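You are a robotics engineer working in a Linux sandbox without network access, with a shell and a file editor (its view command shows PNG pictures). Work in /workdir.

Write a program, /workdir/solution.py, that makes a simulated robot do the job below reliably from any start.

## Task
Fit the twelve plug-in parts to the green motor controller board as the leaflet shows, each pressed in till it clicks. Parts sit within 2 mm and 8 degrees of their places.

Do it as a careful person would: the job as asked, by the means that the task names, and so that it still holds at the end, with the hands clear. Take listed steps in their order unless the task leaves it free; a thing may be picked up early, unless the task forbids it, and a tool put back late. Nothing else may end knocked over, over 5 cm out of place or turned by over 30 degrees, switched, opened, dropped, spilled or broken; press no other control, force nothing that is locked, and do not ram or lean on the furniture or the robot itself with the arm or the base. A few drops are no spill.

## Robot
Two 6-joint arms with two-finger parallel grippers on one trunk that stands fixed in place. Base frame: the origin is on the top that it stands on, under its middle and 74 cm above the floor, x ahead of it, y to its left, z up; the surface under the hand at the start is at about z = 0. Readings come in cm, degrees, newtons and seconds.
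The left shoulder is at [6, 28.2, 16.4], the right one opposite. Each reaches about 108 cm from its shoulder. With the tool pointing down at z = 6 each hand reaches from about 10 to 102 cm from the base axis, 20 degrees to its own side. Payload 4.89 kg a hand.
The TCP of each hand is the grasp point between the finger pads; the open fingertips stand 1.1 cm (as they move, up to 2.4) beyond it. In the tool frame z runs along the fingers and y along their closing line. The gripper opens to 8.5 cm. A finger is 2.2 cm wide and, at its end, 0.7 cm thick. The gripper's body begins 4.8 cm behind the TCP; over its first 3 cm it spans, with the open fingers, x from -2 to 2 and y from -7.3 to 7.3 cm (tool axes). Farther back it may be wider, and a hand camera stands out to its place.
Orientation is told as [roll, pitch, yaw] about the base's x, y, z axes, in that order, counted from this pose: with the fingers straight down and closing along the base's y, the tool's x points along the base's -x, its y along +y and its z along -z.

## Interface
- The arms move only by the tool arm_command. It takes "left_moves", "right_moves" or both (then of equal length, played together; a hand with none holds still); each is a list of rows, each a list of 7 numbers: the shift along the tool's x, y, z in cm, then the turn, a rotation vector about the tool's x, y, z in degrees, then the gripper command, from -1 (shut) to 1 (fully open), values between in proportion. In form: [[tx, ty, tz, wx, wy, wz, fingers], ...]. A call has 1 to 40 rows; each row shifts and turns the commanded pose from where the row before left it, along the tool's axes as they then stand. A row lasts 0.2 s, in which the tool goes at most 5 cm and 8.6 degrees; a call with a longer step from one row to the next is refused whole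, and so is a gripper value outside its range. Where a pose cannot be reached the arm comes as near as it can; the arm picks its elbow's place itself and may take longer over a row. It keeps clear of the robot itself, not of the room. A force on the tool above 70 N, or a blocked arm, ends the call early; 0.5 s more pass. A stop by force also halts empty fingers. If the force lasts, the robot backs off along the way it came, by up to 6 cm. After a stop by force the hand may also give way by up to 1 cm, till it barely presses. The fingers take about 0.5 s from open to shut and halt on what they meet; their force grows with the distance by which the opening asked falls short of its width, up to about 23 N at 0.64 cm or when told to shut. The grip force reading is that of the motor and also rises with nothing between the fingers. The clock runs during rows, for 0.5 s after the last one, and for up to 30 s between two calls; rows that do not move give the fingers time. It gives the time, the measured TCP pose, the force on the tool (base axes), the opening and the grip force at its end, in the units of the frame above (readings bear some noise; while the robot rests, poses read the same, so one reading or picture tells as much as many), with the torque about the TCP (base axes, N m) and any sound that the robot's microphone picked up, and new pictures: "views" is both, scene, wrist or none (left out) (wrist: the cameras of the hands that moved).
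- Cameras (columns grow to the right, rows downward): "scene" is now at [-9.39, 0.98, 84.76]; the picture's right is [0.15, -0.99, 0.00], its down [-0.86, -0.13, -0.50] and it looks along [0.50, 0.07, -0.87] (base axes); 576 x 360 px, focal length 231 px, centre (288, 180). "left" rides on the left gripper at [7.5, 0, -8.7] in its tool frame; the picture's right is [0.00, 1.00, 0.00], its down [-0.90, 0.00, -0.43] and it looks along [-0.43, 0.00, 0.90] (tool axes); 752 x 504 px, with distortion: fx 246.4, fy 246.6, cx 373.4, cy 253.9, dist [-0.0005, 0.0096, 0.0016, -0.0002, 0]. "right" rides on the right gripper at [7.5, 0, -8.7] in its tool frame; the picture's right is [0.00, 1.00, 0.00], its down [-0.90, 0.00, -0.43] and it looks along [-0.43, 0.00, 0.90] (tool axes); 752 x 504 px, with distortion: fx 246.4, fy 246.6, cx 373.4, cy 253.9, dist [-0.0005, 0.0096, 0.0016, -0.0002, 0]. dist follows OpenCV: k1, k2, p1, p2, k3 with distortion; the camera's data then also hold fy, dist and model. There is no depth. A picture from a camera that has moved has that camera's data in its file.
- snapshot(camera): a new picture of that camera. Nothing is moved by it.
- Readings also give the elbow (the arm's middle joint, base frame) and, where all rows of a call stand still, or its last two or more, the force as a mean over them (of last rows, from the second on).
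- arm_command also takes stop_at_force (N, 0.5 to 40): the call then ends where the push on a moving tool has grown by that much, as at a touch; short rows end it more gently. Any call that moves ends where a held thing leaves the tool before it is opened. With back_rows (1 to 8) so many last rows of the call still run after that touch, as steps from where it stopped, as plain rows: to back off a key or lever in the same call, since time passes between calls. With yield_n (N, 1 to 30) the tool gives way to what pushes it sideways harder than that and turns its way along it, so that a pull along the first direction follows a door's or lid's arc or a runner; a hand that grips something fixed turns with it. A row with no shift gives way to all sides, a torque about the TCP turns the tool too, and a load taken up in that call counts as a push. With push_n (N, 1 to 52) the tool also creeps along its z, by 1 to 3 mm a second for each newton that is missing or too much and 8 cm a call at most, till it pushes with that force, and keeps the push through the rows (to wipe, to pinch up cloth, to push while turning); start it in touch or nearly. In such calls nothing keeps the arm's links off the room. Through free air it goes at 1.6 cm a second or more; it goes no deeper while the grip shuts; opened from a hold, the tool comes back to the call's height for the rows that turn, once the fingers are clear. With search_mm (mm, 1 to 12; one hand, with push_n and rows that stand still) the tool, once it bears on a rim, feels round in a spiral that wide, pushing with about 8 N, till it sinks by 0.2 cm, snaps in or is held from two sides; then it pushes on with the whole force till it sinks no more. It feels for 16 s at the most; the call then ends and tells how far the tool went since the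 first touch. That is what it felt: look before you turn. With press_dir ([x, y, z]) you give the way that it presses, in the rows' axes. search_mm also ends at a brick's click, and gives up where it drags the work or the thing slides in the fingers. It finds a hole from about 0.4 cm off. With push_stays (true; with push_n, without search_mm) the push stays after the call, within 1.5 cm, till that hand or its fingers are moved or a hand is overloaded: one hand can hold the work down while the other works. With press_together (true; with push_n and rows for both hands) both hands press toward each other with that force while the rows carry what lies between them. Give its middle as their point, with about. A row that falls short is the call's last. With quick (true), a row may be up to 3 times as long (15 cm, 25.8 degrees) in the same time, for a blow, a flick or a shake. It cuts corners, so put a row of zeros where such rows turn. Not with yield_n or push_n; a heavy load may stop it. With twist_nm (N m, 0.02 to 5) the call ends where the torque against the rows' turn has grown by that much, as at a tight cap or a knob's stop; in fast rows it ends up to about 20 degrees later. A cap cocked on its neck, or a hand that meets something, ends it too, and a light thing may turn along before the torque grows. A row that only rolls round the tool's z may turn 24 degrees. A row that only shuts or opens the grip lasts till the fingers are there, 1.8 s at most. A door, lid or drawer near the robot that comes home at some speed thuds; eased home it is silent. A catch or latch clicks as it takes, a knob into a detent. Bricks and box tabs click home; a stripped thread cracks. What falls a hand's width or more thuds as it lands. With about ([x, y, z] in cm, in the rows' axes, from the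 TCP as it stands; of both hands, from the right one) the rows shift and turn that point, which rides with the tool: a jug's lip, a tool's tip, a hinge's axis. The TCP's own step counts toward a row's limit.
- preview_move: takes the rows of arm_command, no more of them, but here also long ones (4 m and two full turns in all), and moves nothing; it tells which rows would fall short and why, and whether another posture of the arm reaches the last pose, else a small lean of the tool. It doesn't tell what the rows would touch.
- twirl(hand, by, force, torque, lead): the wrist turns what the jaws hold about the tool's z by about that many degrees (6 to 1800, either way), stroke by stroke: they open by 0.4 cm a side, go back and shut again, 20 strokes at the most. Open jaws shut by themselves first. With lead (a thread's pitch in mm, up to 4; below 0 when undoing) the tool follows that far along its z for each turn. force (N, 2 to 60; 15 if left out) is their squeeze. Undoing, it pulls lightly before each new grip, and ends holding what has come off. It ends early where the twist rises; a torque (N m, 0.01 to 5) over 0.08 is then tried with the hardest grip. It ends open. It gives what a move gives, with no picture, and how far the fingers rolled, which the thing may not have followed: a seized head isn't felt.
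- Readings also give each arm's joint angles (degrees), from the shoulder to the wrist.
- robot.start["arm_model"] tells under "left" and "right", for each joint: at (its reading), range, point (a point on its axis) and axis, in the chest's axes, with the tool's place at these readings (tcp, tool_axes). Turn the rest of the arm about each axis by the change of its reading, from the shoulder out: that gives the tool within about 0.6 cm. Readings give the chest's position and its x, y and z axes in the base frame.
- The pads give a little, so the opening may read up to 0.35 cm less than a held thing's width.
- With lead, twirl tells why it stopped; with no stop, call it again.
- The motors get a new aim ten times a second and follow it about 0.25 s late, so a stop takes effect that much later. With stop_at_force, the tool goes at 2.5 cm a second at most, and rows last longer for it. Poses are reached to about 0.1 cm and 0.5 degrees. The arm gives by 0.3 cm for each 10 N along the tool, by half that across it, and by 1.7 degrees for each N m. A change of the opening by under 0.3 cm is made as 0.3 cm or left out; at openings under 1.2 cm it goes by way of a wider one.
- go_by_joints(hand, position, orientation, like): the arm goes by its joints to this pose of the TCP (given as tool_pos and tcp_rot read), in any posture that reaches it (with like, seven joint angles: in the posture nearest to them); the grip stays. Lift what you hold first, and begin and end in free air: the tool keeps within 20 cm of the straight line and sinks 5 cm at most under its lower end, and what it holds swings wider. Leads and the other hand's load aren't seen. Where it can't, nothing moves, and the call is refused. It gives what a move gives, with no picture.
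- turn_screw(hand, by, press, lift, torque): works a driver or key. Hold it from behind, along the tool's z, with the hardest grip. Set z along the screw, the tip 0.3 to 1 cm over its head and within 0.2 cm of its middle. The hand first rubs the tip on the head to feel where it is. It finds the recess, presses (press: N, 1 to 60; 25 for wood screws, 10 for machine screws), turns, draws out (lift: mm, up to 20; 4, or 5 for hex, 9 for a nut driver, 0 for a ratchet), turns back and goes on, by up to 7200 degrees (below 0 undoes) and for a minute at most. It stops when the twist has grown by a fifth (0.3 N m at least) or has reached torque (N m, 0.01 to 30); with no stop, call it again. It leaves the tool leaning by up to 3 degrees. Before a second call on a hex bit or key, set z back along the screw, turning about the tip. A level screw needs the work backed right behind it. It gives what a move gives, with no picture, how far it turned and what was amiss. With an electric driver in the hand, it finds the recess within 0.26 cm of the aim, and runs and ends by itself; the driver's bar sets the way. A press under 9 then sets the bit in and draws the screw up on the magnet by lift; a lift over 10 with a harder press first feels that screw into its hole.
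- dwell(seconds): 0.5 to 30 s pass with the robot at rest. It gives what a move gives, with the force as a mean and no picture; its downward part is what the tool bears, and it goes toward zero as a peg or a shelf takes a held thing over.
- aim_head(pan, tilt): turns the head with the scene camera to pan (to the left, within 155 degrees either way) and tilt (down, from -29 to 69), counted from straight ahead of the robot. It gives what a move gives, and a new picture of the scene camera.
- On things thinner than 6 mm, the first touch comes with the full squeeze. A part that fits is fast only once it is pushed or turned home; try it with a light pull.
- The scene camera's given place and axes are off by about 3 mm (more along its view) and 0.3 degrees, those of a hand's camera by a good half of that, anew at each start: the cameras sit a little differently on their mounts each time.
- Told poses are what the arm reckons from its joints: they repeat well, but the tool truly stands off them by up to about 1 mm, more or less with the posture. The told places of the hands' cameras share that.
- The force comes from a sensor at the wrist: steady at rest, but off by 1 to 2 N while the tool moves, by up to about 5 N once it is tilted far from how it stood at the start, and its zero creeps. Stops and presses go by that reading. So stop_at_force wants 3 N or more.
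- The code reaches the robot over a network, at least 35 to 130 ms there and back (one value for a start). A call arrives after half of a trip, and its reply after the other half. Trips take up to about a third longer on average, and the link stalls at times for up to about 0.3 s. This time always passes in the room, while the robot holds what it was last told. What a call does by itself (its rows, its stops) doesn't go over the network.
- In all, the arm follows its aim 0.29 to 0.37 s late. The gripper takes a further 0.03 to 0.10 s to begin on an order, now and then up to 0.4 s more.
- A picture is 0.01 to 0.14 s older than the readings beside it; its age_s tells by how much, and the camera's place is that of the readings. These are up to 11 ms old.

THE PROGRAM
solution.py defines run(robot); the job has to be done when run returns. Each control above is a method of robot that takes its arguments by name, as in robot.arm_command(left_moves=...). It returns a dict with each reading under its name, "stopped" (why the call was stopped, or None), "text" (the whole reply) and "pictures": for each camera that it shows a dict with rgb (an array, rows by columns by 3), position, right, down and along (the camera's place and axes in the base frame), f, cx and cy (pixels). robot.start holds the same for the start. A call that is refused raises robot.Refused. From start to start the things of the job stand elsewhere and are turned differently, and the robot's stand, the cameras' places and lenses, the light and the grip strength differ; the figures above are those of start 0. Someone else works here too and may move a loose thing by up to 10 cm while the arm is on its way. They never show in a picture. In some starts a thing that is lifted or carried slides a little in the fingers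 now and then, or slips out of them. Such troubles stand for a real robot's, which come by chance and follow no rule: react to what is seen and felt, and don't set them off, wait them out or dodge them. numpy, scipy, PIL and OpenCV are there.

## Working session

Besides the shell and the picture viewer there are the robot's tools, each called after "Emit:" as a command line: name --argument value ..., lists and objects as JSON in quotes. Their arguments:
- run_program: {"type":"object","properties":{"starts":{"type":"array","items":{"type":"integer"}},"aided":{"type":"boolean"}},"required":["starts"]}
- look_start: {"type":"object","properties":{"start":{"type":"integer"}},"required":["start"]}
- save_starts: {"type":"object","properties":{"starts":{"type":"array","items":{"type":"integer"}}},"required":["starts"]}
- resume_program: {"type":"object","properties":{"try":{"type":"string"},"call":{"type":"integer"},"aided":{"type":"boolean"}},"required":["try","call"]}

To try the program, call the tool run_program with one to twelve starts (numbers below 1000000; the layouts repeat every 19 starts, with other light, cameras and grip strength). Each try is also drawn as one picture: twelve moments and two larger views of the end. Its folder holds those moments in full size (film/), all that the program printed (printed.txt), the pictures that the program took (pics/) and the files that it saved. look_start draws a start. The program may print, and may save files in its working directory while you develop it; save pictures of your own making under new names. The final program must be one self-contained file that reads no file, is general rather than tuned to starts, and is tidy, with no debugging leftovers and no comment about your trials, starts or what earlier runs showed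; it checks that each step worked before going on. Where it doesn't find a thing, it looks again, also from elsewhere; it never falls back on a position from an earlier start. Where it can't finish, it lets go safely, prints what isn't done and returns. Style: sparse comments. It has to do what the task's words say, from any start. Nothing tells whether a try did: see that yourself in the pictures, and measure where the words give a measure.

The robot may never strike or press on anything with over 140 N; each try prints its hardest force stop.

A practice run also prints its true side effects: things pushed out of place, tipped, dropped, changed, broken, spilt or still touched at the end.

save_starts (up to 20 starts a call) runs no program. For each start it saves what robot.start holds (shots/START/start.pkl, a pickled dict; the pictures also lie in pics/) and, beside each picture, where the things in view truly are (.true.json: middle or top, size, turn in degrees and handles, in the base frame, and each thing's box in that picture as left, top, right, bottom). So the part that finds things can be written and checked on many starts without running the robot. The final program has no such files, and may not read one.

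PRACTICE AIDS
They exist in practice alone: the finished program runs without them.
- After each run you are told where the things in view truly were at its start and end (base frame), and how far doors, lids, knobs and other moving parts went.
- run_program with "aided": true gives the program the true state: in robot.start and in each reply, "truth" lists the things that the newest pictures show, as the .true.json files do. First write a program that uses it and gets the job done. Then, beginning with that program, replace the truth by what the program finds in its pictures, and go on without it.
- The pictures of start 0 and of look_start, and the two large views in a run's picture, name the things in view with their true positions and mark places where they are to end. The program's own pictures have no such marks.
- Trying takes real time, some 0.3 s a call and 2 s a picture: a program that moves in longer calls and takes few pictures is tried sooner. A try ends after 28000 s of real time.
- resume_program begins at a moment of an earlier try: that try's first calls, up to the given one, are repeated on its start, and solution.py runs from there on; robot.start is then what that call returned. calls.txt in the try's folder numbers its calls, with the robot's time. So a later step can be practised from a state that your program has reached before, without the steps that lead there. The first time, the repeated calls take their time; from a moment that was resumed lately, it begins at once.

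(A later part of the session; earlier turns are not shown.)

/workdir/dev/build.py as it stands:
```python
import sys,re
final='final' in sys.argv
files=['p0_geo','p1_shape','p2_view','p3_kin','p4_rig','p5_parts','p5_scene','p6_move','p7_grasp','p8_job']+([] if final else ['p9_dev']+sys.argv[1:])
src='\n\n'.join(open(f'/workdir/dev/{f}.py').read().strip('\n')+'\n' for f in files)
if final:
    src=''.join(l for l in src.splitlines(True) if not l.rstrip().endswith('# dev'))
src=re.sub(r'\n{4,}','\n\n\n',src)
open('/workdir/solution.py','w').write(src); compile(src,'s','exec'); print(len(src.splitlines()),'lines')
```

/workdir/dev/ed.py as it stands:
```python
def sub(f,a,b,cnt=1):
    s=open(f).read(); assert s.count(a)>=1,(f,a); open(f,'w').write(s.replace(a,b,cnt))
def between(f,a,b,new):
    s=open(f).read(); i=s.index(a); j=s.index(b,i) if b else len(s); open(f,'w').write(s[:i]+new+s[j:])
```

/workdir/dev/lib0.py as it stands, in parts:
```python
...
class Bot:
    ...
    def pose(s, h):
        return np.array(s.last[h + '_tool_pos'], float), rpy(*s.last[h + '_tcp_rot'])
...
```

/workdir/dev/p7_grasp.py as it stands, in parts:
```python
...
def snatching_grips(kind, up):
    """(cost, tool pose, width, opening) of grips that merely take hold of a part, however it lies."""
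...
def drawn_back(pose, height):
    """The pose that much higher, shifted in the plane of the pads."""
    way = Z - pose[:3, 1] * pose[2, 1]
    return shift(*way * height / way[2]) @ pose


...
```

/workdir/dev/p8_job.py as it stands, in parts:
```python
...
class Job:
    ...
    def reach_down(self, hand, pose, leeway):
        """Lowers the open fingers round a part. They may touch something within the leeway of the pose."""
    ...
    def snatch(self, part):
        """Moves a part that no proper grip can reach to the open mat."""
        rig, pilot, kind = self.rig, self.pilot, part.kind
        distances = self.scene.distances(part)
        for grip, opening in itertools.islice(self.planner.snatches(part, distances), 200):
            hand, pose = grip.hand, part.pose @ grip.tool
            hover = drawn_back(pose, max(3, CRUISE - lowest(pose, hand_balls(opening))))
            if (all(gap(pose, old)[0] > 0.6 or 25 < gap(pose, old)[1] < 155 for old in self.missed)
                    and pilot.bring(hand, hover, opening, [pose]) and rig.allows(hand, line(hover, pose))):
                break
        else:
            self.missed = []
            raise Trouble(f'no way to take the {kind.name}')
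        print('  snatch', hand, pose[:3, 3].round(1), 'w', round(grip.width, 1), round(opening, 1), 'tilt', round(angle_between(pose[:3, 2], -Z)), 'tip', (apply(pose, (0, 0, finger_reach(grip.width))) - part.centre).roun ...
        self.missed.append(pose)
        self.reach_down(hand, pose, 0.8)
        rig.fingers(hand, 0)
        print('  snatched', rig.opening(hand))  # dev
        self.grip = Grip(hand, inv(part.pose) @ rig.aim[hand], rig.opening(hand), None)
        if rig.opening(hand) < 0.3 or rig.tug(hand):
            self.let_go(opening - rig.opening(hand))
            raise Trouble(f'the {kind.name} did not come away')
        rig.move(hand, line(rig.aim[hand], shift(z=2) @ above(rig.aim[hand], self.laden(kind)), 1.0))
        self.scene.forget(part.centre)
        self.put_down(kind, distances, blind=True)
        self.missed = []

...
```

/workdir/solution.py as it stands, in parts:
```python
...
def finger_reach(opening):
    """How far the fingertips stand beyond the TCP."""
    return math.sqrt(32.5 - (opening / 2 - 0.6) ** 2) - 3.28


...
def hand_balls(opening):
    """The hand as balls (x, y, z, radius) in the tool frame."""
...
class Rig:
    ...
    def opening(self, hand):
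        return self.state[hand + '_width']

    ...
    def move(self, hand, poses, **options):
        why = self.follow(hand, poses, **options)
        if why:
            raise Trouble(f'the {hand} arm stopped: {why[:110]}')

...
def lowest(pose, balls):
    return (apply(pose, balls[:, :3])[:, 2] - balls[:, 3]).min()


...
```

View /workdir/pics/a.png

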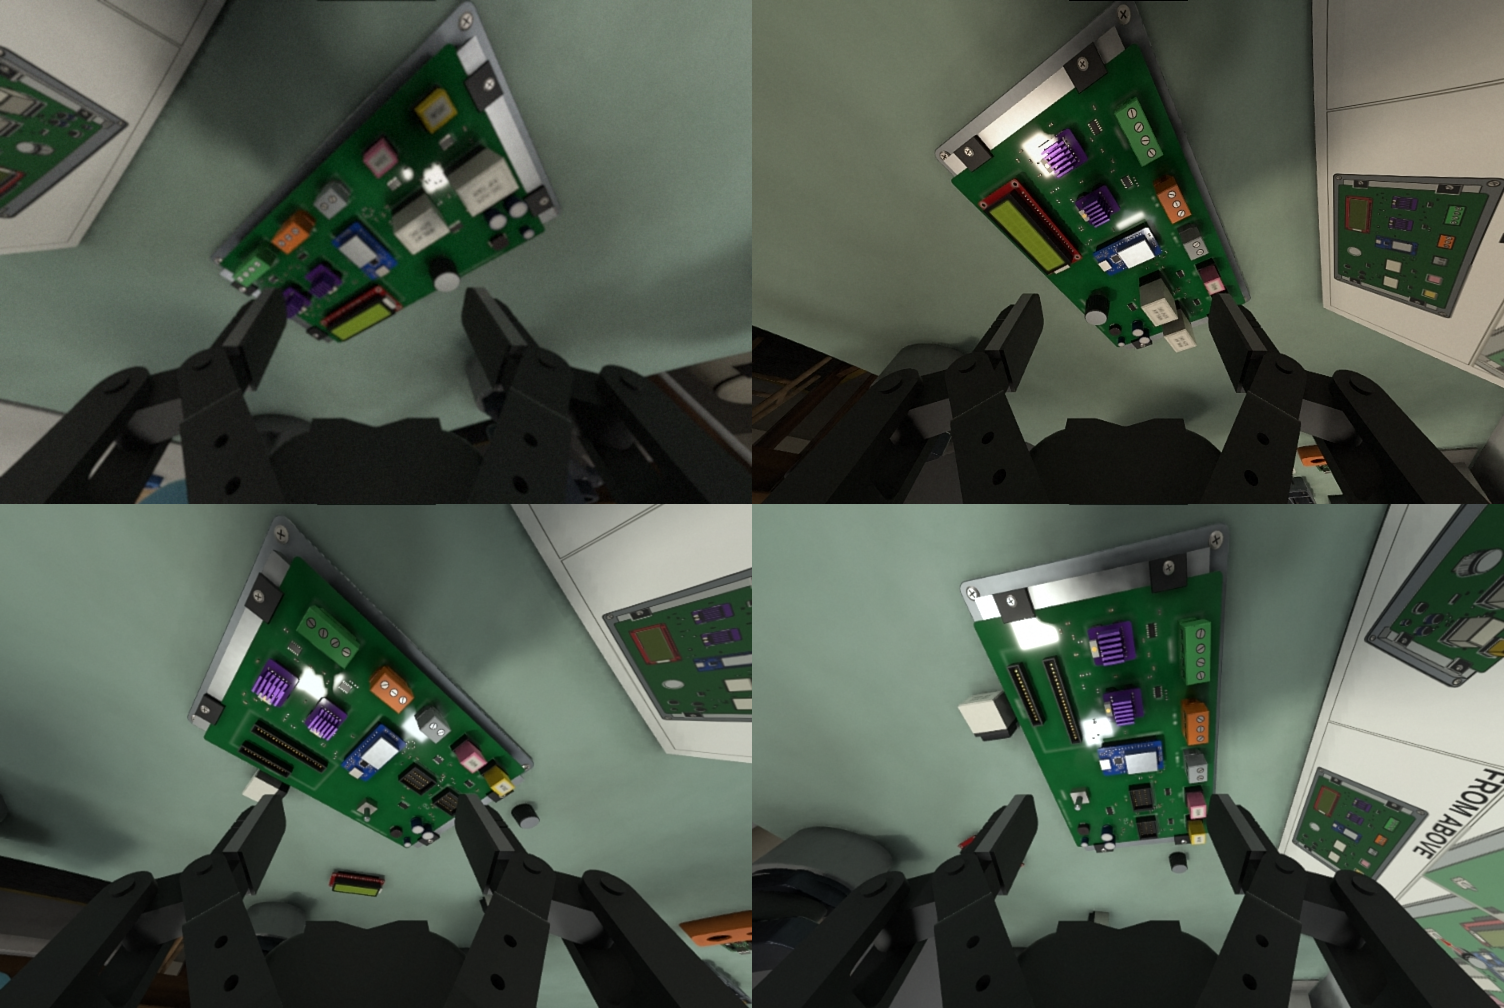

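```bash
cd /workdir/dev; cat p7_grasp.py; sed -n 83,260p p5_scene.py
```

```text
# ---------------------------------------------------------------- grips and places

PLAY, RELEASE, MOST_TILT = 1.1, 0.7, 56
# tool: its pose in the part's frame. up: the part's direction that is to point up when it is put down; None: fit it.
Grip = namedtuple('Grip', 'hand tool width up')


class Part:
    """A part as it was seen lying."""

    def __init__(self, kind, pose, views):
        self.kind, self.pose, self.views = kind, pose, views

    @property
    def centre(self):
        return apply(self.pose, self.kind.shape.middle)

    @property
    def up(self):
        return self.pose[2, :3]

    def box(self, pad):
        return self.kind.shape.box(self.pose, pad)


def pinch(tip, closing, along, width):
    return frame(np.cross(closing, along), closing, along, tip - along * finger_reach(width))


def fitting_grips(kind):
    """(rank, tool pose, width) of the grips from straight above with which the part can be fitted."""
    axes = [(rank, twin[:3, :3] @ axis * side, width, tip) for rank, (axis, width, tip) in enumerate(kind.holds)
            for side in (1, -1) for twin in (kind.symmetry[:12:2] if len(kind.symmetry) > 2 else kind.symmetry[:1])]
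    return [(rank, pinch(np.array(tip), axis, -Z, width), width) for rank, axis, width, tip in axes]


def turning_grips(kind, up):
    """(cost, tool pose, width, new up) of grips that let the part be put down more upright, or at least elsewhere."""
    corners, body = kind.shape.corners, Shape(kind.shape.solids[:1]).middle
    lean = angle_between(up, Z)
    axes = [X, Y] if abs(up[2]) > 0.97 else [unit(np.cross(up, Z))] + [Z] * int(abs(up[2]) < 0.1)
    grips = []
    for closing in [side * axis for axis in axes for side in (1, -1)]:
        level = unit(up - closing * (up @ closing))
        extent = corners @ closing
        centre = body + closing * ((extent.max() + extent.min()) / 2 - body @ closing)
        turns = [0.0]
        for goal in kind.firm_ups:
            by = math.degrees(math.atan2(np.cross(level, goal) @ closing, level @ goal))
            if abs(goal @ closing) < 0.15 and angle_between(goal, Z) < lean - 15 and 0 < by < 126:
                turns += [round(min(by, most)) for most in (105, 110)]
        for by, tilt in itertools.product(set(turns), (0, 20, 35, 45, 55)):
            if abs(tilt - by) > MOST_TILT:
                continue
            along, new_up = (turn(closing, a)[:3, :3] @ level * s for a, s in ((tilt, -1), (by, 1)))
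            tip = centre + 0.6 * along
            for side, slant in [(level, tilt), (new_up, tilt - by)] * 4:
                height = 1.1 * abs(math.sin(math.radians(slant))) + 0.2 + (corners @ side).min()
                tip = tip + side * max(0.0, height - tip @ side)
            width = np.ptp(extent)
            if width > OPEN - 0.6 or (tip - centre) @ along < -0.65:
                continue
            tool, balls = pinch(tip, closing, along, width), hand_balls(width)
            if (apply(tool, balls[:, :3]) @ new_up - balls[:, 3]).min() > (corners @ new_up).min() + 0.1:
                cost = angle_between(new_up, Z) / 8 + (abs(tilt - by / 2 - 2) + (by == 0) * tilt / 2) / 25
                grips.append((cost, tool, width, new_up))
    return grips


def snatching_grips(kind, up):
    """(cost, tool pose, width, opening) of grips that merely take hold of a part, however it lies."""
    shape, closings, grips = kind.shape, [], []
    for axis in [twin[:3, 0] for twin in kind.symmetry[:12:3]] + [Z] if len(kind.symmetry) > 2 else (X, Y, Z):
        slope, flat = abs(90 - angle_between(axis, up)), unit(axis - up * (axis @ up))
        closings += [(0.0, axis), (slope / 24, unit(axis + flat))] * (12 < slope < 46)
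        closings += [((slope + abs(yaw)) / 12, turn(up, yaw)[:3, :3] @ flat) for yaw in (0, 20, -20, 40, -40)
                     if slope < 46]
    for (skew, closing), tilt in itertools.product(closings, (0, 25, -25)):
        along = turn(closing, tilt)[:3, :3] @ unit(closing * (closing @ up) - up)
        basis = frame(np.cross(closing, along), closing, along, shape.middle)
        x, y, z = apply(inv(basis), shape.points).T
        for aside, depth in itertools.product(np.linspace(-1, 1, 7) * (0.2 + np.ptp(x) / 2),
                                              np.arange(z.max(), z.min() + 0.45, -0.3)):
            held = y[(np.abs(x - aside) < 0.9) & (z < depth - 0.25)]
            near = y[(np.abs(x - aside) < 1.4) & (z < depth + 0.2)]
            if len(held) < 10 or np.ptp(held) < 0.6:
                continue
            width, span = np.ptp(held), np.ptp(near)
            cost = skew + span - 0.6 * width + abs(aside) + 3 * max(0.6 - depth, 0) + abs(tilt) / 30
            tool = basis @ shift(aside, near.min() + span / 2, depth - finger_reach(width))
            grips += [(cost - 1.5 * play, tool, width, span + play) for play in (0.4, 0.8, 1.4) if span + play < OPEN]
    return grips


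def drawn_back(pose, height):
    """The pose that much higher, shifted in the plane of the pads."""
    way = Z - pose[:3, 1] * pose[2, 1]
    return shift(*way * height / way[2]) @ pose


def spread(width):
    return min(width + PLAY, OPEN)


class Planner:
    """Chooses how to take a part, and where to put it down."""

    def __init__(self, pilot):
        self.pilot, self.scene = pilot, pilot.scene
        self.dead_ends = []

    def open_spots(self, hand, kind, origin, distances, count=14):
        """(cost, point) of some bare places where this hand works with ease, near the origin if it can be."""
        steps = np.arange(-45, 46, 2.5)
        points = lattice(steps, steps, [0.0]) + origin * (1, 1, 0)
        room = np.minimum(distances[cell_of(points)], self.scene.room_at(points))
        for sighting in self.scene.sightings:
            if np.linalg.norm((sighting.point - origin)[:2]) > 2.5:
                room = np.minimum(room, np.linalg.norm((points - sighting.point)[:, :2], axis=1) - 1)
        room -= np.linalg.norm(kind.shape.size[:2]) / 2
        reach = np.linalg.norm(points - arm_base(hand), axis=1)
        cost = (np.linalg.norm((points - origin)[:, :2], axis=1) / 6 + 0.7 * np.maximum(4.5 - room, 0)
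                + np.maximum(np.abs(reach - 45) - 15, 0) / 3 + np.maximum(22 - points[:, 0], 0) / 2)
        spots = []
        for i in np.argsort(cost):
            if room[i] > 1.8 and all(np.linalg.norm(points[i] - p) > 2 + len(spots) / 2 for _, p in spots):
                spots.append((cost[i], points[i]))
                if len(spots) == count:
                    break
        return spots

    def set_downs(self, kind, grip, spots, distances, seat=None):
        """The tool poses with which to put the gripped part on one of the spots, best first.

        With a seat, only those after which the part can be taken as it is needed next.
        """
        x = unit(np.cross(X if abs(grip.up[0]) < 0.9 else Y, grip.up))
        pose = inv(frame(x, np.cross(grip.up, x), grip.up, kind.shape.middle))
        tool, bottom = pose @ grip.tool, apply(pose, kind.shape.corners)[:, 2].min()
        height = max(-bottom, 0.1 - lowest(tool, hand_balls(grip.width)))
        if not spots or height + bottom > 0.5:
            return []
        poses = np.array([shift(*point + height * Z) @ turn(Z, yaw) @ tool
                          for _, point in spots for yaw in range(0, 360, 30)])
        slack = self.pilot.slack(grip.hand, poses, hand_balls(spread(grip.width)), distances)
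        cost = np.repeat([c for c, _ in spots], 12) + self.pilot.effort(grip.hand, poses) + np.maximum(1.5 - slack, 0)
        if seat is not None:
            cost += self.cost_to_go_on(kind, poses @ inv(grip.tool), distances, seat)
        return [poses[i] for i in np.argsort(cost) if slack[i] > 0 and cost[i] < np.inf]

    def cost_to_go_on(self, kind, poses, distances, seat):
        """For each of some like poses of a part, how awkward its best useful grip is; infinite if none has room."""
        up = poses[0][2, :3]
        if up[2] > 0.97:
            grips = [Grip(hand, tool, width, None) for hand in HANDS for _, tool, width in fitting_grips(kind)]
            grips = [grip for grip in grips if self.fits_with(grip, seat)]
        else:
            useful = sorted((g for g in turning_grips(kind, up) if g[3][2] > up[2] + 0.1), key=lambda g: g[0])
            grips = [Grip(hand, *g[1:]) for hand in HANDS for g in useful[:4]]
        cost = np.full(len(poses), np.inf if grips else 0.0)
        for hand, tool, width, _ in grips:
            room = np.minimum(self.pilot.slack(hand, poses @ tool, hand_balls(spread(width)), distances) - 0.3,
                              body_room(hand, inverse(hand, poses @ tool), parked(PARKINGS[0])) - 2)
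            cost = np.minimum(cost, np.where(room > 0, np.maximum(1.5 - room, 0) + stretch(hand, poses) / 2, np.inf))
        for end in self.dead_ends:
            cost += [(1.5 + 6 * kind.alike(pose, end)) * (gap(pose, end)[0] < 7) for pose in poses]
        return cost

    def fits_with(self, grip, seat):
        """Whether the hand, gripping so, has room at the part's seat."""
        poses = [shift(z=lift) @ seat @ grip.tool for lift in (0, 2.5)]
        balls = hand_balls(grip.width + RELEASE)
        return (self.pilot.slack(grip.hand, poses, balls, fine=True).min() > -0.1
                and self.pilot.parking_for(grip.hand, poses)[1] > 1.2)

    def grips(self, part, seat):
        """The grips that have room, best first."""
        kind, pilot, distances = part.kind, self.pilot, self.scene.distances(part)
        shapes = turning_grips(kind, part.up)
        if part.up[2] > 0.97:
            shapes = [(20 + c, *rest) for c, *rest in shapes] + [
                (2 * rank + extra, tool, width, up) for rank, tool, width in fitting_grips(kind)
                for extra, up in ((0, None), (15, Z))]
        options = []
        for hand, (cost, tool, width, up) in itertools.product(HANDS, shapes):
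            pose, balls = part.pose @ tool, hand_balls(spread(width))
            slack = pilot.slack(hand, [pose, above(pose, balls)], balls, distances).min()
            if slack > 0:
                cost += pilot.effort(hand, [pose])[0] + 2 * max(0.0, 0.8 - slack)
                options.append((cost, Grip(hand, tool, width, up)))
        spots = {hand: self.open_spots(hand, kind, part.centre, distances) for hand in HANDS}
        for _, grip in sorted(options, key=lambda option: option[0]):
            if pilot.parking_for(grip.hand, [part.pose @ grip.tool])[1] > 1.2 and (
                    self.fits_with(grip, seat) if grip.up is None
                    else self.set_downs(kind, grip, spots[grip.hand], distances, seat)):
                yield grip

    def snatches(self, part, distances):
        """(grip, opening) of the grips with room that merely take hold of the part, best first."""
        shapes = snatching_grips(part.kind, part.up)
        corners = lattice((-1.1, 0, 1.1), (-1, 1), (1,))
        tips = np.array([apply(part.pose @ tool, corners * (1, opening / 2 + 0.75, finger_reach(opening)))
                         for _, tool, _, opening in shapes])
        shapes = list(itertools.compress(shapes, self.scene.slack(tips, 0.0, distances, True) > -0.1))
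        options = []
        for hand, flip in itertools.product(HANDS, (np.eye(4), turn(Z, 180)) * bool(shapes)):
            efforts = self.pilot.effort(hand, [part.pose @ tool @ flip for _, tool, _, _ in shapes])
            options += [(cost + 0.3 * effort, Grip(hand, tool @ flip, width, None), opening)
                        for effort, (cost, tool, width, opening) in zip(efforts, shapes) if effort < 50]
        for _, grip, opening in sorted(options, key=lambda option: option[0])[:3000]:
            pose = part.pose @ grip.tool
            balls = np.vstack([hand_balls(opening), hand_balls(grip.width)])
            if (self.pilot.slack(grip.hand, line(drawn_back(pose, 3), pose), balls, distances, fine=True).min() > -0.1
                    and self.pilot.parking_for(grip.hand, [pose])[1] > 0.8):
                yield grip, opening
class Scene:
    """The board, the leaflets' stands, where the mat is bare, and what was seen lying on it."""

    def __init__(self):
        self.free, self.lately, self.ever = np.zeros((3, len(CELLS)), bool)
        self.board = None
        self.fitted, self.sightings = [], []
        self.stands = []
        self.stands_seen = False

    def fixtures(self, fine=False):
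        """Boxes round the holder, the board and the fitted parts; if fine, with one for each socket."""
        if self.board is None:
            return []
        sizes = [(0, 0, 26.2, 16.9, 0.5), (9.4, -4.9, 3.2, 4.4, 4), (3.4, -4.8, 0.7, 0.7, 4.4)]
        sizes += [(0, 0, 23, 15, PCB + 0.1), (-11.8, 0, 1.7, 13, RIM), (11.8, 0, 1.7, 13, RIM)] if fine else [
            (0, 0, 25.2, 15.1, RIM)]
        return ([standing_box(self.board, *size) for size in sizes]
                + [socket.box(self.board) for socket in SOCKETS if fine]
                + [kind.shape.box(self.board @ shift(*place)) for kind, place in self.fitted])

    def room_at(self, points):
        """How far each point is from the fixtures and the stands."""
        return box_rooms(np.reshape(points, (-1, 1, 3)), 0.0, self.fixtures() + self.stands).min(1)

    def slack(self, centres, radii, distances, fine):
        """For each set of balls, the room it has beyond what is needed."""
        slacks = [box_rooms(centres, radii, self.stands).min(1) - (0.0 if fine else 1.0)]
        if self.board is not None:
            slacks.append(box_rooms(centres, radii, self.fixtures(fine)).min(1) - (0.15 if fine else 0.25))
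        if distances is not None:
            over = np.maximum(centres[..., 2] - LOOSE_HEIGHT, 0)
            slacks.append((np.hypot(np.maximum(distances[cell_of(centres)], 0), over) - radii).min(1) - 0.25)
        return np.min(slacks, 0)

    def note(self, view, held=()):
        """Takes in a new view. held: the box of what is in the hand."""
        boxes = [(pose, half + 0.4) for pose, half in self.fixtures() + self.stands * self.stands_seen] + list(held)
        classify(view, lambda rays: strikes(boxes, view.eye, rays) | (ROBOT_FEET.cast(view.eye, rays)[1] >= 0))
        bare = cv2.morphologyEx((view.classes <= SHADE).astype(np.uint8), cv2.MORPH_OPEN, np.ones((5, 5)))
        _, labels, stats, _ = cv2.connectedComponentsWithStats(bare)
        bare = np.r_[False, stats[1:, 4] > 600][labels]

        spread = np.hypot(*(CELLS - view.eye)[:, :2].T) / view.eye[2]
        near = np.flatnonzero(spread < 1.9)
        u = view.project(CELLS[near])
        seen = ((u > 2) & (u < view.size - 3)).all(1) & view.at(view.clear, u)
        mat = view.at(bare, u)
        self.lately[near[seen & mat]] = self.ever[near[seen & mat]] = True
        judged = near[seen & (mat | (spread[near] < 1.2))]
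        self.free[judged] = self.lately[judged]

        def outdated(old):
            return (view.sees(old.point, 20)[0] and view.at(view.clear, view.project(old.point))[0]
                    and np.linalg.norm(old.point - view.eye) < min(max(24, old.distance), 1.5 * view.eye[2]))

        self.sightings = [old for old in self.sightings if not outdated(old)] + blobs(view)

    def start_afresh(self):
        """From here on, older views no longer vouch for bare mat."""
        self.lately[:] = False

    def forget(self, point):
        self.sightings = [s for s in self.sightings if np.linalg.norm((s.point - point)[:2]) > 2.5]

    def assume_stands(self, wall):
        self.stands = [standing_box(np.eye(4), 80, 0, 80, 400, STAND_HEIGHT), wall_at(wall)]
        self.stands_seen = False

    def find_stands(self):
        """Behind the board the mat ends at the foot of leaning leaflets, which stand against the wall."""
        x, y = self.board[:2, 3]
        unseen = ~self.ever.reshape(len(ROWS), -1)
        solid = cv2.morphologyEx(unseen.astype(np.uint8), cv2.MORPH_OPEN, np.ones((24, 36))) * (ROWS > x + 9)[:, None]
        foot = np.median(ROWS[solid.argmax(0)][np.abs(COLUMNS - y) < 12]) - 0.6
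        blocked = np.r_[0, solid[(ROWS > foot + 3) & (ROWS < foot + 7)].mean(0) > 0.7, 0]
        self.stands = [wall_at(foot + STAND_DEPTH)]
        length = STAND_HEIGHT / math.cos(math.radians(STAND_LEAN))
        for first, last in np.flatnonzero(np.diff(blocked)).reshape(-1, 2):
            low, high = COLUMNS[first] - 50 * (first == 0), COLUMNS[last - 1] + 50 * (last == len(COLUMNS))
            face = shift(foot, (low + high) / 2) @ turn(Y, STAND_LEAN)
            self.stands.append(standing_box(face, 9, 0, 18, high - low + 1, length))
        self.stands_seen = True
        print('foot', foot, [(round(p[1, 3] - h[1]), round(p[1, 3] + h[1])) for p, h in self.stands[1:]])  # dev

    def distances(self, part=None):
        """For each cell, how far it is from the nearest one with something unknown on it, other than the part."""
        free = self.free.copy()
        free |= box_rooms(CELLS[:, None], 0.0, self.fixtures()[:1] + self.stands).min(1) < 0.9
        if part is not None:
            near = np.flatnonzero(np.linalg.norm(CELLS - part.centre, axis=1) < 8)
            box = [part.box(0.3)]
            behind = [strikes(box, view.eye, CELLS[near] - view.eye) for view in part.views]
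            unseen = [~view.at(view.clear, view.project(CELLS[near])) for view in part.views]
            free[near] |= np.all(np.logical_or(behind, unseen), 0) & np.any(behind, 0)
        free = cv2.morphologyEx(free.reshape(len(ROWS), -1).astype(np.uint8), cv2.MORPH_CLOSE, np.ones((2, 2)))
        return cv2.distanceTransform(free, cv2.DIST_L2, 5).ravel() * CELL - CELL / 2

    def solids(self):
        """The solids of the board and of the fitted parts, in the board's frame."""
        return BOARD.solids + [(outline + at[:2], low + at[2], high + at[2], paint)
                               for kind, at in self.fitted for outline, low, high, paint in kind.shape.solids]

    def stray(self, kind, pairs):
        """The pose of a part that lies loose on the board or against it, from (earlier view, view) pairs; or None."""
        views = [view for _, view in pairs]
        masks = [changes(before, view) & ~(view.clear & (view.classes <= SHADE)) for before, view in pairs]
        scenery, local = Shape(self.solids(), 99), inv(self.board)

        def hidden_from(eye, rays):
            return scenery.cast(apply(local, eye), rays @ local[:3, :3].T)[0]

        points = apply(self.board, lattice(np.arange(-14, 14, 0.2), np.arange(-9.4, 9.5, 0.2), np.arange(0.8, 7, 0.2)))
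        points = points[sum(view.at(mask, view.project(points)) for view, mask in zip(views, masks)) >= 2]
        depth, count = np.zeros((2, len(points)))
        for view, mask in zip(views, masks):
            inside = ndimage.distance_transform_edt(mask) - ndimage.distance_transform_edt(~mask)
            seen = view.sees(points) & (hidden_from(view.eye, points - view.eye) > 1)
            scale = (points - view.eye) @ view.camera[:3, 2] / view.focal[0]
            depth += seen * np.clip(view.at(inside, view.project(points)) * scale, -0.5, 1.5)
            count += seen
        depth /= np.maximum(count, 3)
        print('  stray depth', depth.max(initial=0).round(2))  # dev
        if depth.max(initial=0) < 0.22:
            return None
        pose, match = fit_outline(kind, views, masks, points[depth > 0.9 * depth.max()].mean(0), hidden_from)
        print('  stray', apply(pose, kind.shape.middle).round(2), 'up', pose[2, :3].round(2), round(match, 2))  # dev
        return pose if match > 0.6 and apply(pose, kind.shape.corners)[:, 2].min() > -0.6 else None
```

```bash
cd /workdir/dev; sed -n 159,312p p8_job.py; sed -n 351,700p p8_job.py
```

```text
    # ---- holding a part

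    def pick(self, part, seat):
        """Takes the part with the best grip that can be reached, and lifts it. Returns whether there was one."""
        rig, pilot, kind = self.rig, self.pilot, part.kind
        for grip in itertools.islice(self.planner.grips(part, seat), 12):
            hand, opening, pose = grip.hand, spread(grip.width), part.pose @ grip.tool
            hover = above(pose, hand_balls(opening))
            onward = [pose] + ([seat @ grip.tool] if grip.up is None else [])
            if pilot.parking_for(hand, onward)[1] < 1.2:
                onward = [pose]
            if pilot.bring(hand, hover, opening, onward) and rig.allows(hand, line(hover, pose)):
                break
        else:
            return False
        view = pilot.look(hand)
        settled, support = settle(kind, [view], part.pose)
        print('  pick', hand, 'tilt', round(angle_between(pose[:3, 2], -Z)), 'w', round(grip.width, 2), 'to', grip.up if grip.up is None else grip.up.round(1), 'share', round(share(kind, [view], part.pose), 2), 'support', round(support, 2), 'gap', np.round(gap(settled, part.pose, kind.shape.middle), 2))  # dev
        keep('pick', kind, [view], settled)  # dev
        if gap(settled, part.pose, kind.shape.middle)[0] > 0.35 or share(kind, [view], settled) + support < 0.3:
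            raise Trouble(f'the {kind.name} has moved')
        if grip.up is not None and grip.up[2] < part.up[2] + 0.1:
            self.planner.dead_ends.append(part.pose)
        part.views.append(view)
        part.pose = settle(kind, part.views, part.pose)[0]
        self.reach_down(hand, part.pose @ grip.tool, 0.1)
        miss = (inv(part.pose @ grip.tool) @ rig.tool(hand))[:3, 3]
        self.picked = grip.tool @ shift(miss[0], 0, miss[2])
        self.grip = grip._replace(tool=self.picked)
        rig.fingers(hand, 0)
        self.check_hold(kind)
        self.scene.forget(part.centre)
        self.lift(kind)
        self.sight_held(kind)
        return True

    def reach_down(self, hand, pose, leeway):
        """Lowers the open fingers round a part. They may touch something within the leeway of the pose."""
        rig = self.rig
        rig.move(hand, [drawn_back(pose, rig.aim[hand][2, 3] - pose[2, 3])])
        if rig.feel(hand, (pose - rig.aim[hand])[:3, 3], 6, 0.4):
            if rig.aim[hand][2, 3] > pose[2, 3] + leeway:
                raise Trouble('the fingers met something on the way down')
            rig.move(hand, [drawn_back(rig.aim[hand], 0.12)])
        rig.rest(hand)

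    def lift(self, kind):
        hand = self.grip.hand
        self.rig.move(hand, line(self.rig.aim[hand], above(self.rig.aim[hand], self.laden(kind)), 1.0))

    def check_hold(self, kind):
        if not -0.4 < self.rig.opening(self.grip.hand) - self.grip.width < 0.25:
            print('  width', self.rig.opening(self.grip.hand), round(self.grip.width, 2))  # dev
            raise Trouble(f'the {kind.name} is not in the fingers as it should be')

    def load(self, kind):
        return apply(inv(self.grip.tool), kind.shape.corners)

    def laden(self, kind):
        return with_load(hand_balls(self.grip.width), self.load(kind))

    def sight_held(self, kind):
        """Looks how the part sits in the fingers. Returns the view."""
        hand = self.grip.hand
        view = self.pilot.look(hand, [kind.shape.box(self.rig.aim[hand] @ inv(self.grip.tool), 0.8)])
        self.check_hold(kind)
        pose = pose_in_hand(kind, view, view.tool @ inv(self.picked))
        keep('held', kind, [view], (pose, view.tool @ inv(self.picked), true_held(self.rig, kind, view, view.tool @ inv(self.picked))))  # dev
        self.grip = self.grip._replace(tool=inv(pose) @ view.tool)
        return view

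    def put_down(self, kind, distances, seat=None, blind=False):
        """Sets the held part on a bare spot, turned as the grip intends or else as it hangs.

        blind: how it sits in the fingers is a guess.
        """
        rig, pilot, hand = self.rig, self.pilot, self.grip.hand
        spots = self.planner.open_spots(hand, kind, rig.aim[hand][:3, 3], distances)
        hanging = -self.grip.tool[:3, 2]
        rests = sorted(kind.firm_ups, key=lambda up: -up @ hanging)
        ups = [hanging] if blind else [self.grip.up] * (self.grip.up is not None) + rests[:2] + [hanging]
        taken = []
        for up, onward in itertools.product(ups, (seat, None)):
            for pose in self.planner.set_downs(kind, self.grip._replace(up=up), spots, distances, onward)[:30]:
                hover = shift(z=1.5 * blind) @ above(pose, self.laden(kind))
                if not (all(gap(pose, other_pose)[0] > 5 for other_pose in taken)
                        and pilot.make_way(hand, [hover, pose], empty=False)
                        and pilot.go(hand, hover, self.load(kind)) and rig.allows(hand, line(hover, pose))):
                    continue
                if not blind:
                    self.sight_held(kind)
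                    pose = level(kind, rig.aim[hand] @ inv(self.grip.tool), up) @ self.grip.tool
                    pose = shift(z=max(0.0, 0.1 - lowest(pose, hand_balls(self.grip.width)))) @ pose
                    rig.move(hand, [raised(pose, hover[2, 3])])
                floor = pose[2, 3] - (lowest(pose, hand_balls(self.grip.width)) if blind else 0.25)
                if rig.feel(hand, (0, 0, pose[2, 3] + 0.8 - rig.aim[hand][2, 3]), 4, 0.15 if blind else 0.4):
                    if not blind and len(taken) < 2:
                        taken.append(pose)
                        self.lift(kind)
                        continue
                else:
                    rig.feel(hand, (0, 0, floor - rig.aim[hand][2, 3]), 3.5)
                self.last_seen = apply(rig.tool(hand) @ inv(self.grip.tool), kind.shape.middle)
                print('  put', self.last_seen.round(2), 'tilt', round(angle_between(pose[:3, 2], -Z)), 'dz', (rig.tool(hand)[2, 3] - pose[2, 3]).round(2))  # dev
                self.let_go(PLAY + blind)
                self.scene.sightings.append(Sighting(self.last_seen, kind.areas, 0.0, True))
                return
        raise Trouble(f'found no place to put the {kind.name} down')

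    def let_go(self, play=PLAY):
        hand, self.grip = self.pilot.hand, None
        self.rig.fingers(hand, self.rig.opening(hand) + play)
        self.withdraw(hand)

    def withdraw(self, hand):
        """Lifts the empty fingers straight up, clear of whatever may stand between them."""
        pose = self.rig.aim[hand]
        height = lowest(pose, hand_balls(self.rig.opening(hand)))
        rise = np.clip(height + LOOSE_HEIGHT, CRUISE + 0.3, BOARD_CLEARANCE) - height
        if rise > 0:
            self.rig.move(hand, line(pose, shift(z=rise) @ pose))

    # ---- mishaps

    def recover(self, kind):
        """After a step that failed, gets the hand empty and clear."""
        rig, hand = self.rig, self.pilot.hand
        if self.grip is None:
            self.withdraw(hand)
            return
        self.board_in_doubt = True
        if rig.opening(hand) > 0.3 and lowest(rig.aim[hand], hand_balls(self.grip.width)) > 1.5:
            self.lift(kind)
            self.put_down(kind, self.scene.distances(), blind=True)
        else:
            self.last_seen = rig.aim[hand][:3, 3] * (1, 1, 0) + Z
            self.let_go()
            self.glance(self.last_seen)

    def stray_on_board(self, kind):
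        """The part, if it lies loose on the board or against it; found by what has changed since the records."""
        pilot, pairs = self.pilot, []
        for hand, parking, before in self.records:
            pilot.make_way(hand, [before.tool])
            pilot.park(other(hand), parking)
            if pilot.bring(hand, before.tool, OPEN):
                pairs.append((before, pilot.look(hand)))
        keep('pairs', kind, [view for pair in pairs for view in pair], (self.scene.board, [(k.name, p) for k, p in self.scene.fitted], self.rig.state.get('truth')))  # dev
        pose = self.scene.stray(kind, pairs) if len(pairs) > 1 else None
        return None if pose is None else Part(kind, pose, [view for _, view in pairs])

    def snatch(self, part):
        """Moves a part that no proper grip can reach to the open mat."""
        rig, pilot, kind = self.rig, self.pilot, part.kind
    def insert(self, kind, place):
        """Lines the held part up with its socket and presses it in till it clicks."""
        rig, pilot, hand = self.rig, self.pilot, self.grip.hand
        seat = self.scene.board @ shift(*place)
        entry = (4.4 if kind.seat > RIM else RIM) - kind.seat
        hover = shift(z=max(entry + 1.0, CRUISE + 0.1 - kind.seat)) @ seat @ self.grip.tool
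        if not (pilot.make_way(hand, [hover, seat @ self.grip.tool], empty=False)
                and pilot.go(hand, hover, self.load(kind))):
            raise Trouble(f'no way to bring the {kind.name} to its socket')

        def offset():
            return (inv(seat) @ rig.tool(hand) @ inv(self.grip.tool))[:3, 3]

        for twist in (0, 1.5):
            for _ in range(2):
                seat = self.seat_seen(self.sight_held(kind), place, kind)
                if not self.planner.fits_with(self.grip, seat):
                    raise Trouble(f'the {kind.name} has slid too far in the fingers')
                rig.home_in(hand, shift(z=entry + 0.7) @ seat @ turn(Z, twist) @ self.grip.tool)
            print('  ready', offset().round(2))  # dev
            rig.heard = ''
            rig.feel(hand, (0, 0, -entry - 0.9), 4)
            print('  in', offset().round(2), rig.heard)  # dev
            clicked = rig.clicked() or rig.press(hand, PRESS, search_mm=3)
            print('  pressed', offset().round(2))  # dev
            for force in (PRESS, HARD_PRESS):
                if not clicked and offset()[2] < 0.35:
                    clicked = rig.press(hand, force)
                    print('  pressed', offset().round(2))  # dev
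            if clicked or rig.tug(hand) and offset()[2] < 0.4:
                self.let_go(RELEASE)
                return
            print('!no click', kind.name)  # dev
            rig.move(hand, [shift(z=max(0.0, entry + 1.0 - offset()[2])) @ rig.aim[hand]])
        raise Trouble(f'the {kind.name} did not go in')

    def confirm(self, kind, seat):
        """Looks whether the part that was pressed in last stands in its seat."""
        records = self.view_board()
        views = [record.view for record in records]
        pose, _ = settle(kind, views, seat, (0.15, 0.15, 0.15, 2, 2, 2))
        distance, angle = gap(pose, seat, kind.shape.middle)
        print('  seated', apply(inv(seat) @ pose, kind.shape.middle).round(2) - kind.shape.middle.round(2), round(angle, 1), 'support', round(_, 2), 'share', round(share(kind, views, pose), 2))  # dev
        keep('seated', kind, views, pose)  # dev
        self.unconfirmed = False
        if distance < 0.5 and angle < 8 and share(kind, views, pose) > 0.1:
            self.records = records
            return True
        print('!not seated', kind.name)  # dev
        self.scene.fitted.pop()
        self.board_in_doubt = True
        return False

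    def advance(self, kind, place):
        """Takes the part one step nearer to its seat. Returns whether it is in."""
        seat = self.scene.board @ shift(*place)
        if self.unconfirmed:
            return self.confirm(kind, seat)
        if self.board_in_doubt:
            if part := self.stray_on_board(kind):
                self.snatch(part)
                return False
            self.board_in_doubt = False
        part = self.locate(kind)
        distances = self.scene.distances(part)
        if not self.pick(part, seat):
            self.snatch(part)
        elif self.grip.up is not None:
            self.put_down(kind, distances, seat)
        else:
            self.insert(kind, place)
            self.scene.fitted.append((kind, place))
            self.unconfirmed = True
        return False

    def assemble(self, kind, place):
        """Finds a part, stands it up and fits it, through any mishaps. Returns whether it is in."""
        self.last_seen, self.missed, self.planner.dead_ends = self.scene.board[:3, 3] + Z, [], []
        upset, searches = False, 0
        for _ in range(50):
            try:
                if upset:
                    self.recover(kind)
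                upset = False
                if self.advance(kind, place):
                    return True
            except Lost:
                print('!lost', kind.name)  # dev
                searches, self.board_in_doubt = searches + 1, True
                if searches == 3:
                    break
            except Trouble as trouble:
                print('!' + str(trouble))  # dev
                upset = True
        self.board_in_doubt = self.unconfirmed = False
        self.empty_hand(kind)
        return False

    def empty_hand(self, kind):
        with contextlib.suppress(Trouble):
            self.recover(kind)
        if self.grip is not None:
            with contextlib.suppress(Trouble):
                self.rig.feel(self.grip.hand, (0, 0, -self.rig.aim[self.grip.hand][2, 3]), 4, 0.15)
                self.let_go()


def run(robot):
    job = Job(robot)
    for _ in range(3):
        try:
            job.survey()
            break
        except Trouble as trouble:
            print(f'While surveying the table, {trouble}.')
    else:
        print('Nothing is fitted.')
        return
    left = []
    for kind, x, y in job.plan:
        print(kind.name, job.rig.state['time_s'])  # dev
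        if not job.assemble(kind, np.array([x, y, kind.seat])):
            left.append(kind.name)
    with contextlib.suppress(Trouble):
        job.pilot.park(job.pilot.hand)
    print('Not fitted: ' + ', '.join(left) if left else 'All twelve parts are fitted.')
```

```bash
cd /workdir/dev; cat p4_rig.py; grep -n "def hand_balls" -B2 -A22 p*.py; grep -n "def lowest" -A6 p*.py; cat d1.py
```

```text
# ---------------------------------------------------------------- the robot

OPEN = 8.5


class Trouble(Exception):
    """A step did not work; the part is to be looked for afresh."""


class Rig:
    """Moves the arms by absolute poses and keeps the newest readings."""

    def __init__(self, robot):
        self.robot = robot
        self.state = robot.start
        self.aim = {hand: self.tool(hand) for hand in HANDS}
        self.asked = {hand: OPEN for hand in HANDS}
        self.mount = {hand: np.eye(4) for hand in HANDS}
        self.tare = {hand: np.zeros(3) for hand in HANDS}
        self.heard = ''

    def tool(self, hand):
        T = shift(*self.state[hand + '_tool_pos'])
        T[:3, :3] = Rotation.from_euler('xyz', self.state[hand + '_tcp_rot'], degrees=True).as_matrix()
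        return T @ DOWN

    def joints(self, hand):
        return np.delete(self.state[hand + '_joint angles'], 2)

    def opening(self, hand):
        return self.state[hand + '_width']

    def force(self, hand):
        return np.array(self.state[hand + '_wrist_force'])

    def note(self, reply):
        self.state = reply
        self.heard += str(reply.get('heard', ''))
        if '70' in str(reply.get('stopped')): print('!force', reply['stopped'])  # dev

    def row(self, hand, A, B):
        step = inv(A) @ B
        return [*step[:3, 3].tolist(), *rotvec(step).tolist(), 2 * self.asked[hand] / OPEN - 1]

    def allows(self, hand, poses):
        """Whether the robot itself finds all these poses in reach, one after the other."""
        keep = np.unique(np.linspace(0, len(poses) - 1, min(len(poses), 40)).round().astype(int))
        poses = [self.aim[hand]] + [poses[i] for i in keep]
        try:
            reply = self.robot.preview_move(**{hand + '_moves': [self.row(hand, *p) for p in zip(poses, poses[1:])]})
        except self.robot.Refused:
            return False
        return 'fall short' not in reply['text']

    def follow(self, hand, poses, **options):
        """Leads the tool through the poses. Returns why it stopped early, or None."""
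        steps = [self.aim[hand]]
        for pose in poses:
            steps += line(steps[-1], pose, 4.8, 8.4)
        for i in range(0, len(steps) - 1, 40):
            chunk = steps[i:i + 41]
            rows = [self.row(hand, *pair) for pair in zip(chunk, chunk[1:])]
            try:
                self.note(self.robot.arm_command(**{hand + '_moves': rows}, **options))
            except self.robot.Refused as refusal:
                return f'refused: {refusal}'
            self.aim[hand] = chunk[-1]
            why = self.state['stopped'] or ('out of reach' if 'out of reach' in self.state['text'] else None)
            if why or 'push_n' in options:
                self.aim[hand] = self.tool(hand)
                return why
        return None

    def move(self, hand, poses, **options):
        why = self.follow(hand, poses, **options)
        if why:
            raise Trouble(f'the {hand} arm stopped: {why[:110]}')

    def rest(self, hand):
        """Lets the arm come to rest in free air, and draws the reckoned aim toward where it stands."""
        self.note(self.robot.dwell(seconds=0.5))
        self.tare[hand] = self.force(hand)
        aim, now = self.aim[hand], self.tool(hand)
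        share = 1.0 if gap(aim, now)[0] > 0.25 else 0.6
        self.aim[hand] = shift(*(now - aim)[:3, 3] * share) @ aim @ turn(rotvec(inv(aim) @ now), share)

    def home_in(self, hand, pose, within=0.07):
        for _ in range(4):
            self.move(hand, [pose])
            self.rest(hand)
            distance, angle = gap(self.tool(hand), pose, (0, 0, 2.5))
            if distance < within and angle < 0.55:
                break

    def feel(self, hand, way, force, step=0.08):
        """Moves along the way (base axes) till the push has grown by the force. Returns whether it has."""
        why = self.follow(hand, line(self.aim[hand], shift(*way) @ self.aim[hand], step), stop_at_force=force)
        if why and 'force' not in why:
            raise Trouble(f'the {hand} arm stopped: {why[:110]}')
        return why is not None

    def press(self, hand, force, **options):
        """Presses straight down. Returns whether something clicked."""
        self.heard = ''
        self.follow(hand, [self.aim[hand]] * 8, push_n=force, press_dir=(-self.aim[hand][2, :3]).tolist(), **options)
        print('   press:', self.state['stopped'], self.force(hand), self.heard)  # dev
        return self.clicked()

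    def tug(self, hand):
        """Draws the tool up in small steps. Returns whether what it grips holds it back."""
        start = self.tool(hand)[2, 3]
        for _ in range(14):
            self.move(hand, [shift(z=0.15) @ self.aim[hand]])
            self.note(self.robot.dwell(seconds=0.5))
            print('   tug', (self.force(hand) - self.tare[hand]).round(1), round(self.tool(hand)[2, 3] - start, 2))  # dev
            if (self.force(hand) - self.tare[hand])[2] < -8:
                return True
            if self.tool(hand)[2, 3] > start + 0.7:
                break
        return False

    def clicked(self):
        return 'snap' in self.heard or 'click' in self.heard

    def fingers(self, hand, opening):
        self.asked[hand] = float(np.clip(opening, 0, OPEN))
        if self.follow(hand, [self.aim[hand]] * 3):
            self.follow(hand, [self.aim[hand]] * 3)

    def look(self, hand):
        self.rest(hand)
        picture = self.robot.snapshot(camera=hand)['pictures'][hand]
        view = View(picture, self.tool(hand), self.opening(hand), self.mount[hand])
        view.source = self.robot.count, hand, {k: v for k, v in picture.items() if k != 'rgb'}, view.tool, self.opening(hand), self.mount[hand]  # dev
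        return view

p3_kin.py-104-
p3_kin.py-105-
p3_kin.py:106:def hand_balls(opening):
p3_kin.py-107-    """The hand as balls (x, y, z, radius) in the tool frame."""
p3_kin.py-108-    tip, half, knuckle = finger_reach(opening), opening / 2, 4.0 + 0.27 * opening
p3_kin.py-109-    balls = [(x, half + y, tip - z, 0) for x in (-1.1, 0, 1.1) for y in (0, 0.75) for z in (0, 0.8, 1.8, 3)]
p3_kin.py-110-    for x in (-0.8, 0.8):
p3_kin.py-111-        balls += [(x, half + 1.6, tip - 4.7, 1.3), (x, (half + 1.9 + knuckle) / 2, tip / 2 - 5.4, 1.4),
p3_kin.py-112-                  (x, knuckle, -6.5, 1.5)]
p3_kin.py-113-    balls += [(0, 2, -6.8, 2.4), (-3.2, 0.6, -9.2, 2.1)]
p3_kin.py-114-    balls += [(x, -y, z, r) for x, y, z, r in balls]
p3_kin.py-115-    balls += [(8, 0, -9.8, 2.1), (5.3, 0, -11, 1.5), (0, 0, -11, 4.3), (0, 0, -15, 4.6), (0, 0, -20, 5),
p3_kin.py-116-              (0, 0, -25, 5.5)]
p3_kin.py-117-    return np.array(balls)
p3_kin.py-118-
p3_kin.py-119-
p3_kin.py-120-def place_balls(hand, poses, joints, balls):
p3_kin.py-121-    """Centres and radii of the balls of the hand, and of some for the wrist and forearm, at each pose."""
p3_kin.py-122-    _, (_, elbow, wrist, inward, _) = forward(hand, joints)
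p3_kin.py-123-    arm = [wrist + k * inward for k in (0, 7, 13)] + [wrist + k * (elbow - wrist) for k in (0.2, 0.4, 0.6)]
p3_kin.py-124-    centres = np.concatenate([balls[:, :3] @ poses[:, :3, :3].transpose(0, 2, 1) + poses[:, None, :3, 3],
p3_kin.py-125-                              np.stack(arm, 1)], 1)
p3_kin.py-126-    return np.nan_to_num(centres), np.r_[balls[:, 3], [6.5] * len(arm)]
p3_kin.py-127-
p3_kin.py-128-
p6_move.py:25:def lowest(pose, balls):
p6_move.py-26-    return (apply(pose, balls[:, :3])[:, 2] - balls[:, 3]).min()
p6_move.py-27-
p6_move.py-28-
p6_move.py-29-def above(pose, balls):
p6_move.py-30-    """The pose lifted till the balls are clear of whatever may lie on the table."""
p6_move.py-31-    return shift(z=max(0.0, CRUISE - lowest(pose, balls))) @ pose
# dev hook: drop each part over the board once or twice
_insert = Job.insert
DROPS = {}
RNG = np.random.default_rng()


def dropping(self, kind, place):
    key = tuple(place)
    DROPS[key] = DROPS.get(key, 0) + 1
    if DROPS[key] > 1:
        return _insert(self, kind, place)
    hand = self.grip.hand
    for _ in range(20):
        at = place[:2] + RNG.normal(size=2) * (0.3 if RNG.random() < 0.25 else 4)
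        at = np.clip(at, (-12, -8), (12, 8))
        hover = self.scene.board @ shift(*at, RNG.uniform(5.2, 6.6)) @ turn(Z, RNG.normal() * 20) @ self.grip.tool
        if self.pilot.slack(hand, [hover], self.laden(kind))[0] > 0.5 and self.pilot.make_way(hand, [hover], empty=False) and self.pilot.go(hand, hover, self.load(kind)):
            break
    self.rig.fingers(hand, self.rig.opening(hand) + 1.2)
    self.rig.fingers(hand, 0)
    raise Trouble('DROP ' + kind.name + str(at.round(1)))


Job.insert = dropping
```

```bash
cd /workdir/dev; python - <<'E'
from ed import *
sub('p7_grasp.py', '''        shapes = snatching_grips(part.kind, part.up)
''', '''        shapes = [shape for shape in snatching_grips(part.kind, part.up)
                  if lowest(part.pose @ shape[1], hand_balls(shape[2])) > 0.2]
''')
sub('p7_grasp.py', '''                         for _, tool, _, opening in shapes])
        shapes = list''', '''                         for _, tool, _, opening in shapes]).reshape(-1, len(corners), 3)
        shapes = list''')
sub('p8_job.py', "self.reach_down(hand, part.pose @ grip.tool, 0.1)", "self.reach_down(hand, part.pose @ grip.tool, grip.width, 0.1)")
sub('p8_job.py', "self.reach_down(hand, pose, 0.8)", "self.reach_down(hand, pose, grip.width, 0.8)")
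sub('p8_job.py', "def reach_down(self, hand, pose, leeway):", "def reach_down(self, hand, pose, width, leeway):")
sub('p8_job.py', """            rig.move(hand, [drawn_back(rig.aim[hand], 0.12)])
""", """            stroke = finger_reach(width) - finger_reach(rig.opening(hand))
            print('!touch', (rig.aim[hand][2, 3] - pose[2, 3]).round(2))  # dev
            rig.move(hand, [drawn_back(rig.aim[hand], 0.1 + stroke)])
""")
E
grep -n "def box_rooms" -A12 p*.py; python build.py d1; grep -c . ../solution.py; grep -l "force stopped" ../runs/*/log.txt
```

```text
p3_kin.py:129:def box_rooms(centres, radii, boxes):
p3_kin.py-130-    """For each pose and box, how clear the balls stay of it."""
p3_kin.py-131-    rooms = []
p3_kin.py-132-    for pose, half in boxes:
p3_kin.py-133-        outside = np.abs((centres - pose[:3, 3]) @ pose[:3, :3]) - half
p3_kin.py-134-        distance = np.linalg.norm(np.maximum(outside, 0), axis=2) + np.minimum(outside.max(2), 0)
p3_kin.py-135-        rooms.append((distance - radii).min(1))
p3_kin.py-136-    return np.column_stack(rooms)
p3_kin.py-137-
p3_kin.py-138-
p3_kin.py-139-def line(A, B, step=1.5, angle=8.0):
p3_kin.py-140-    """Poses from A (left out) to B along a straight line."""
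p3_kin.py-141-    distance, degrees = gap(A, B)
2049 lines
1684
../runs/022_start41/log.txt
```

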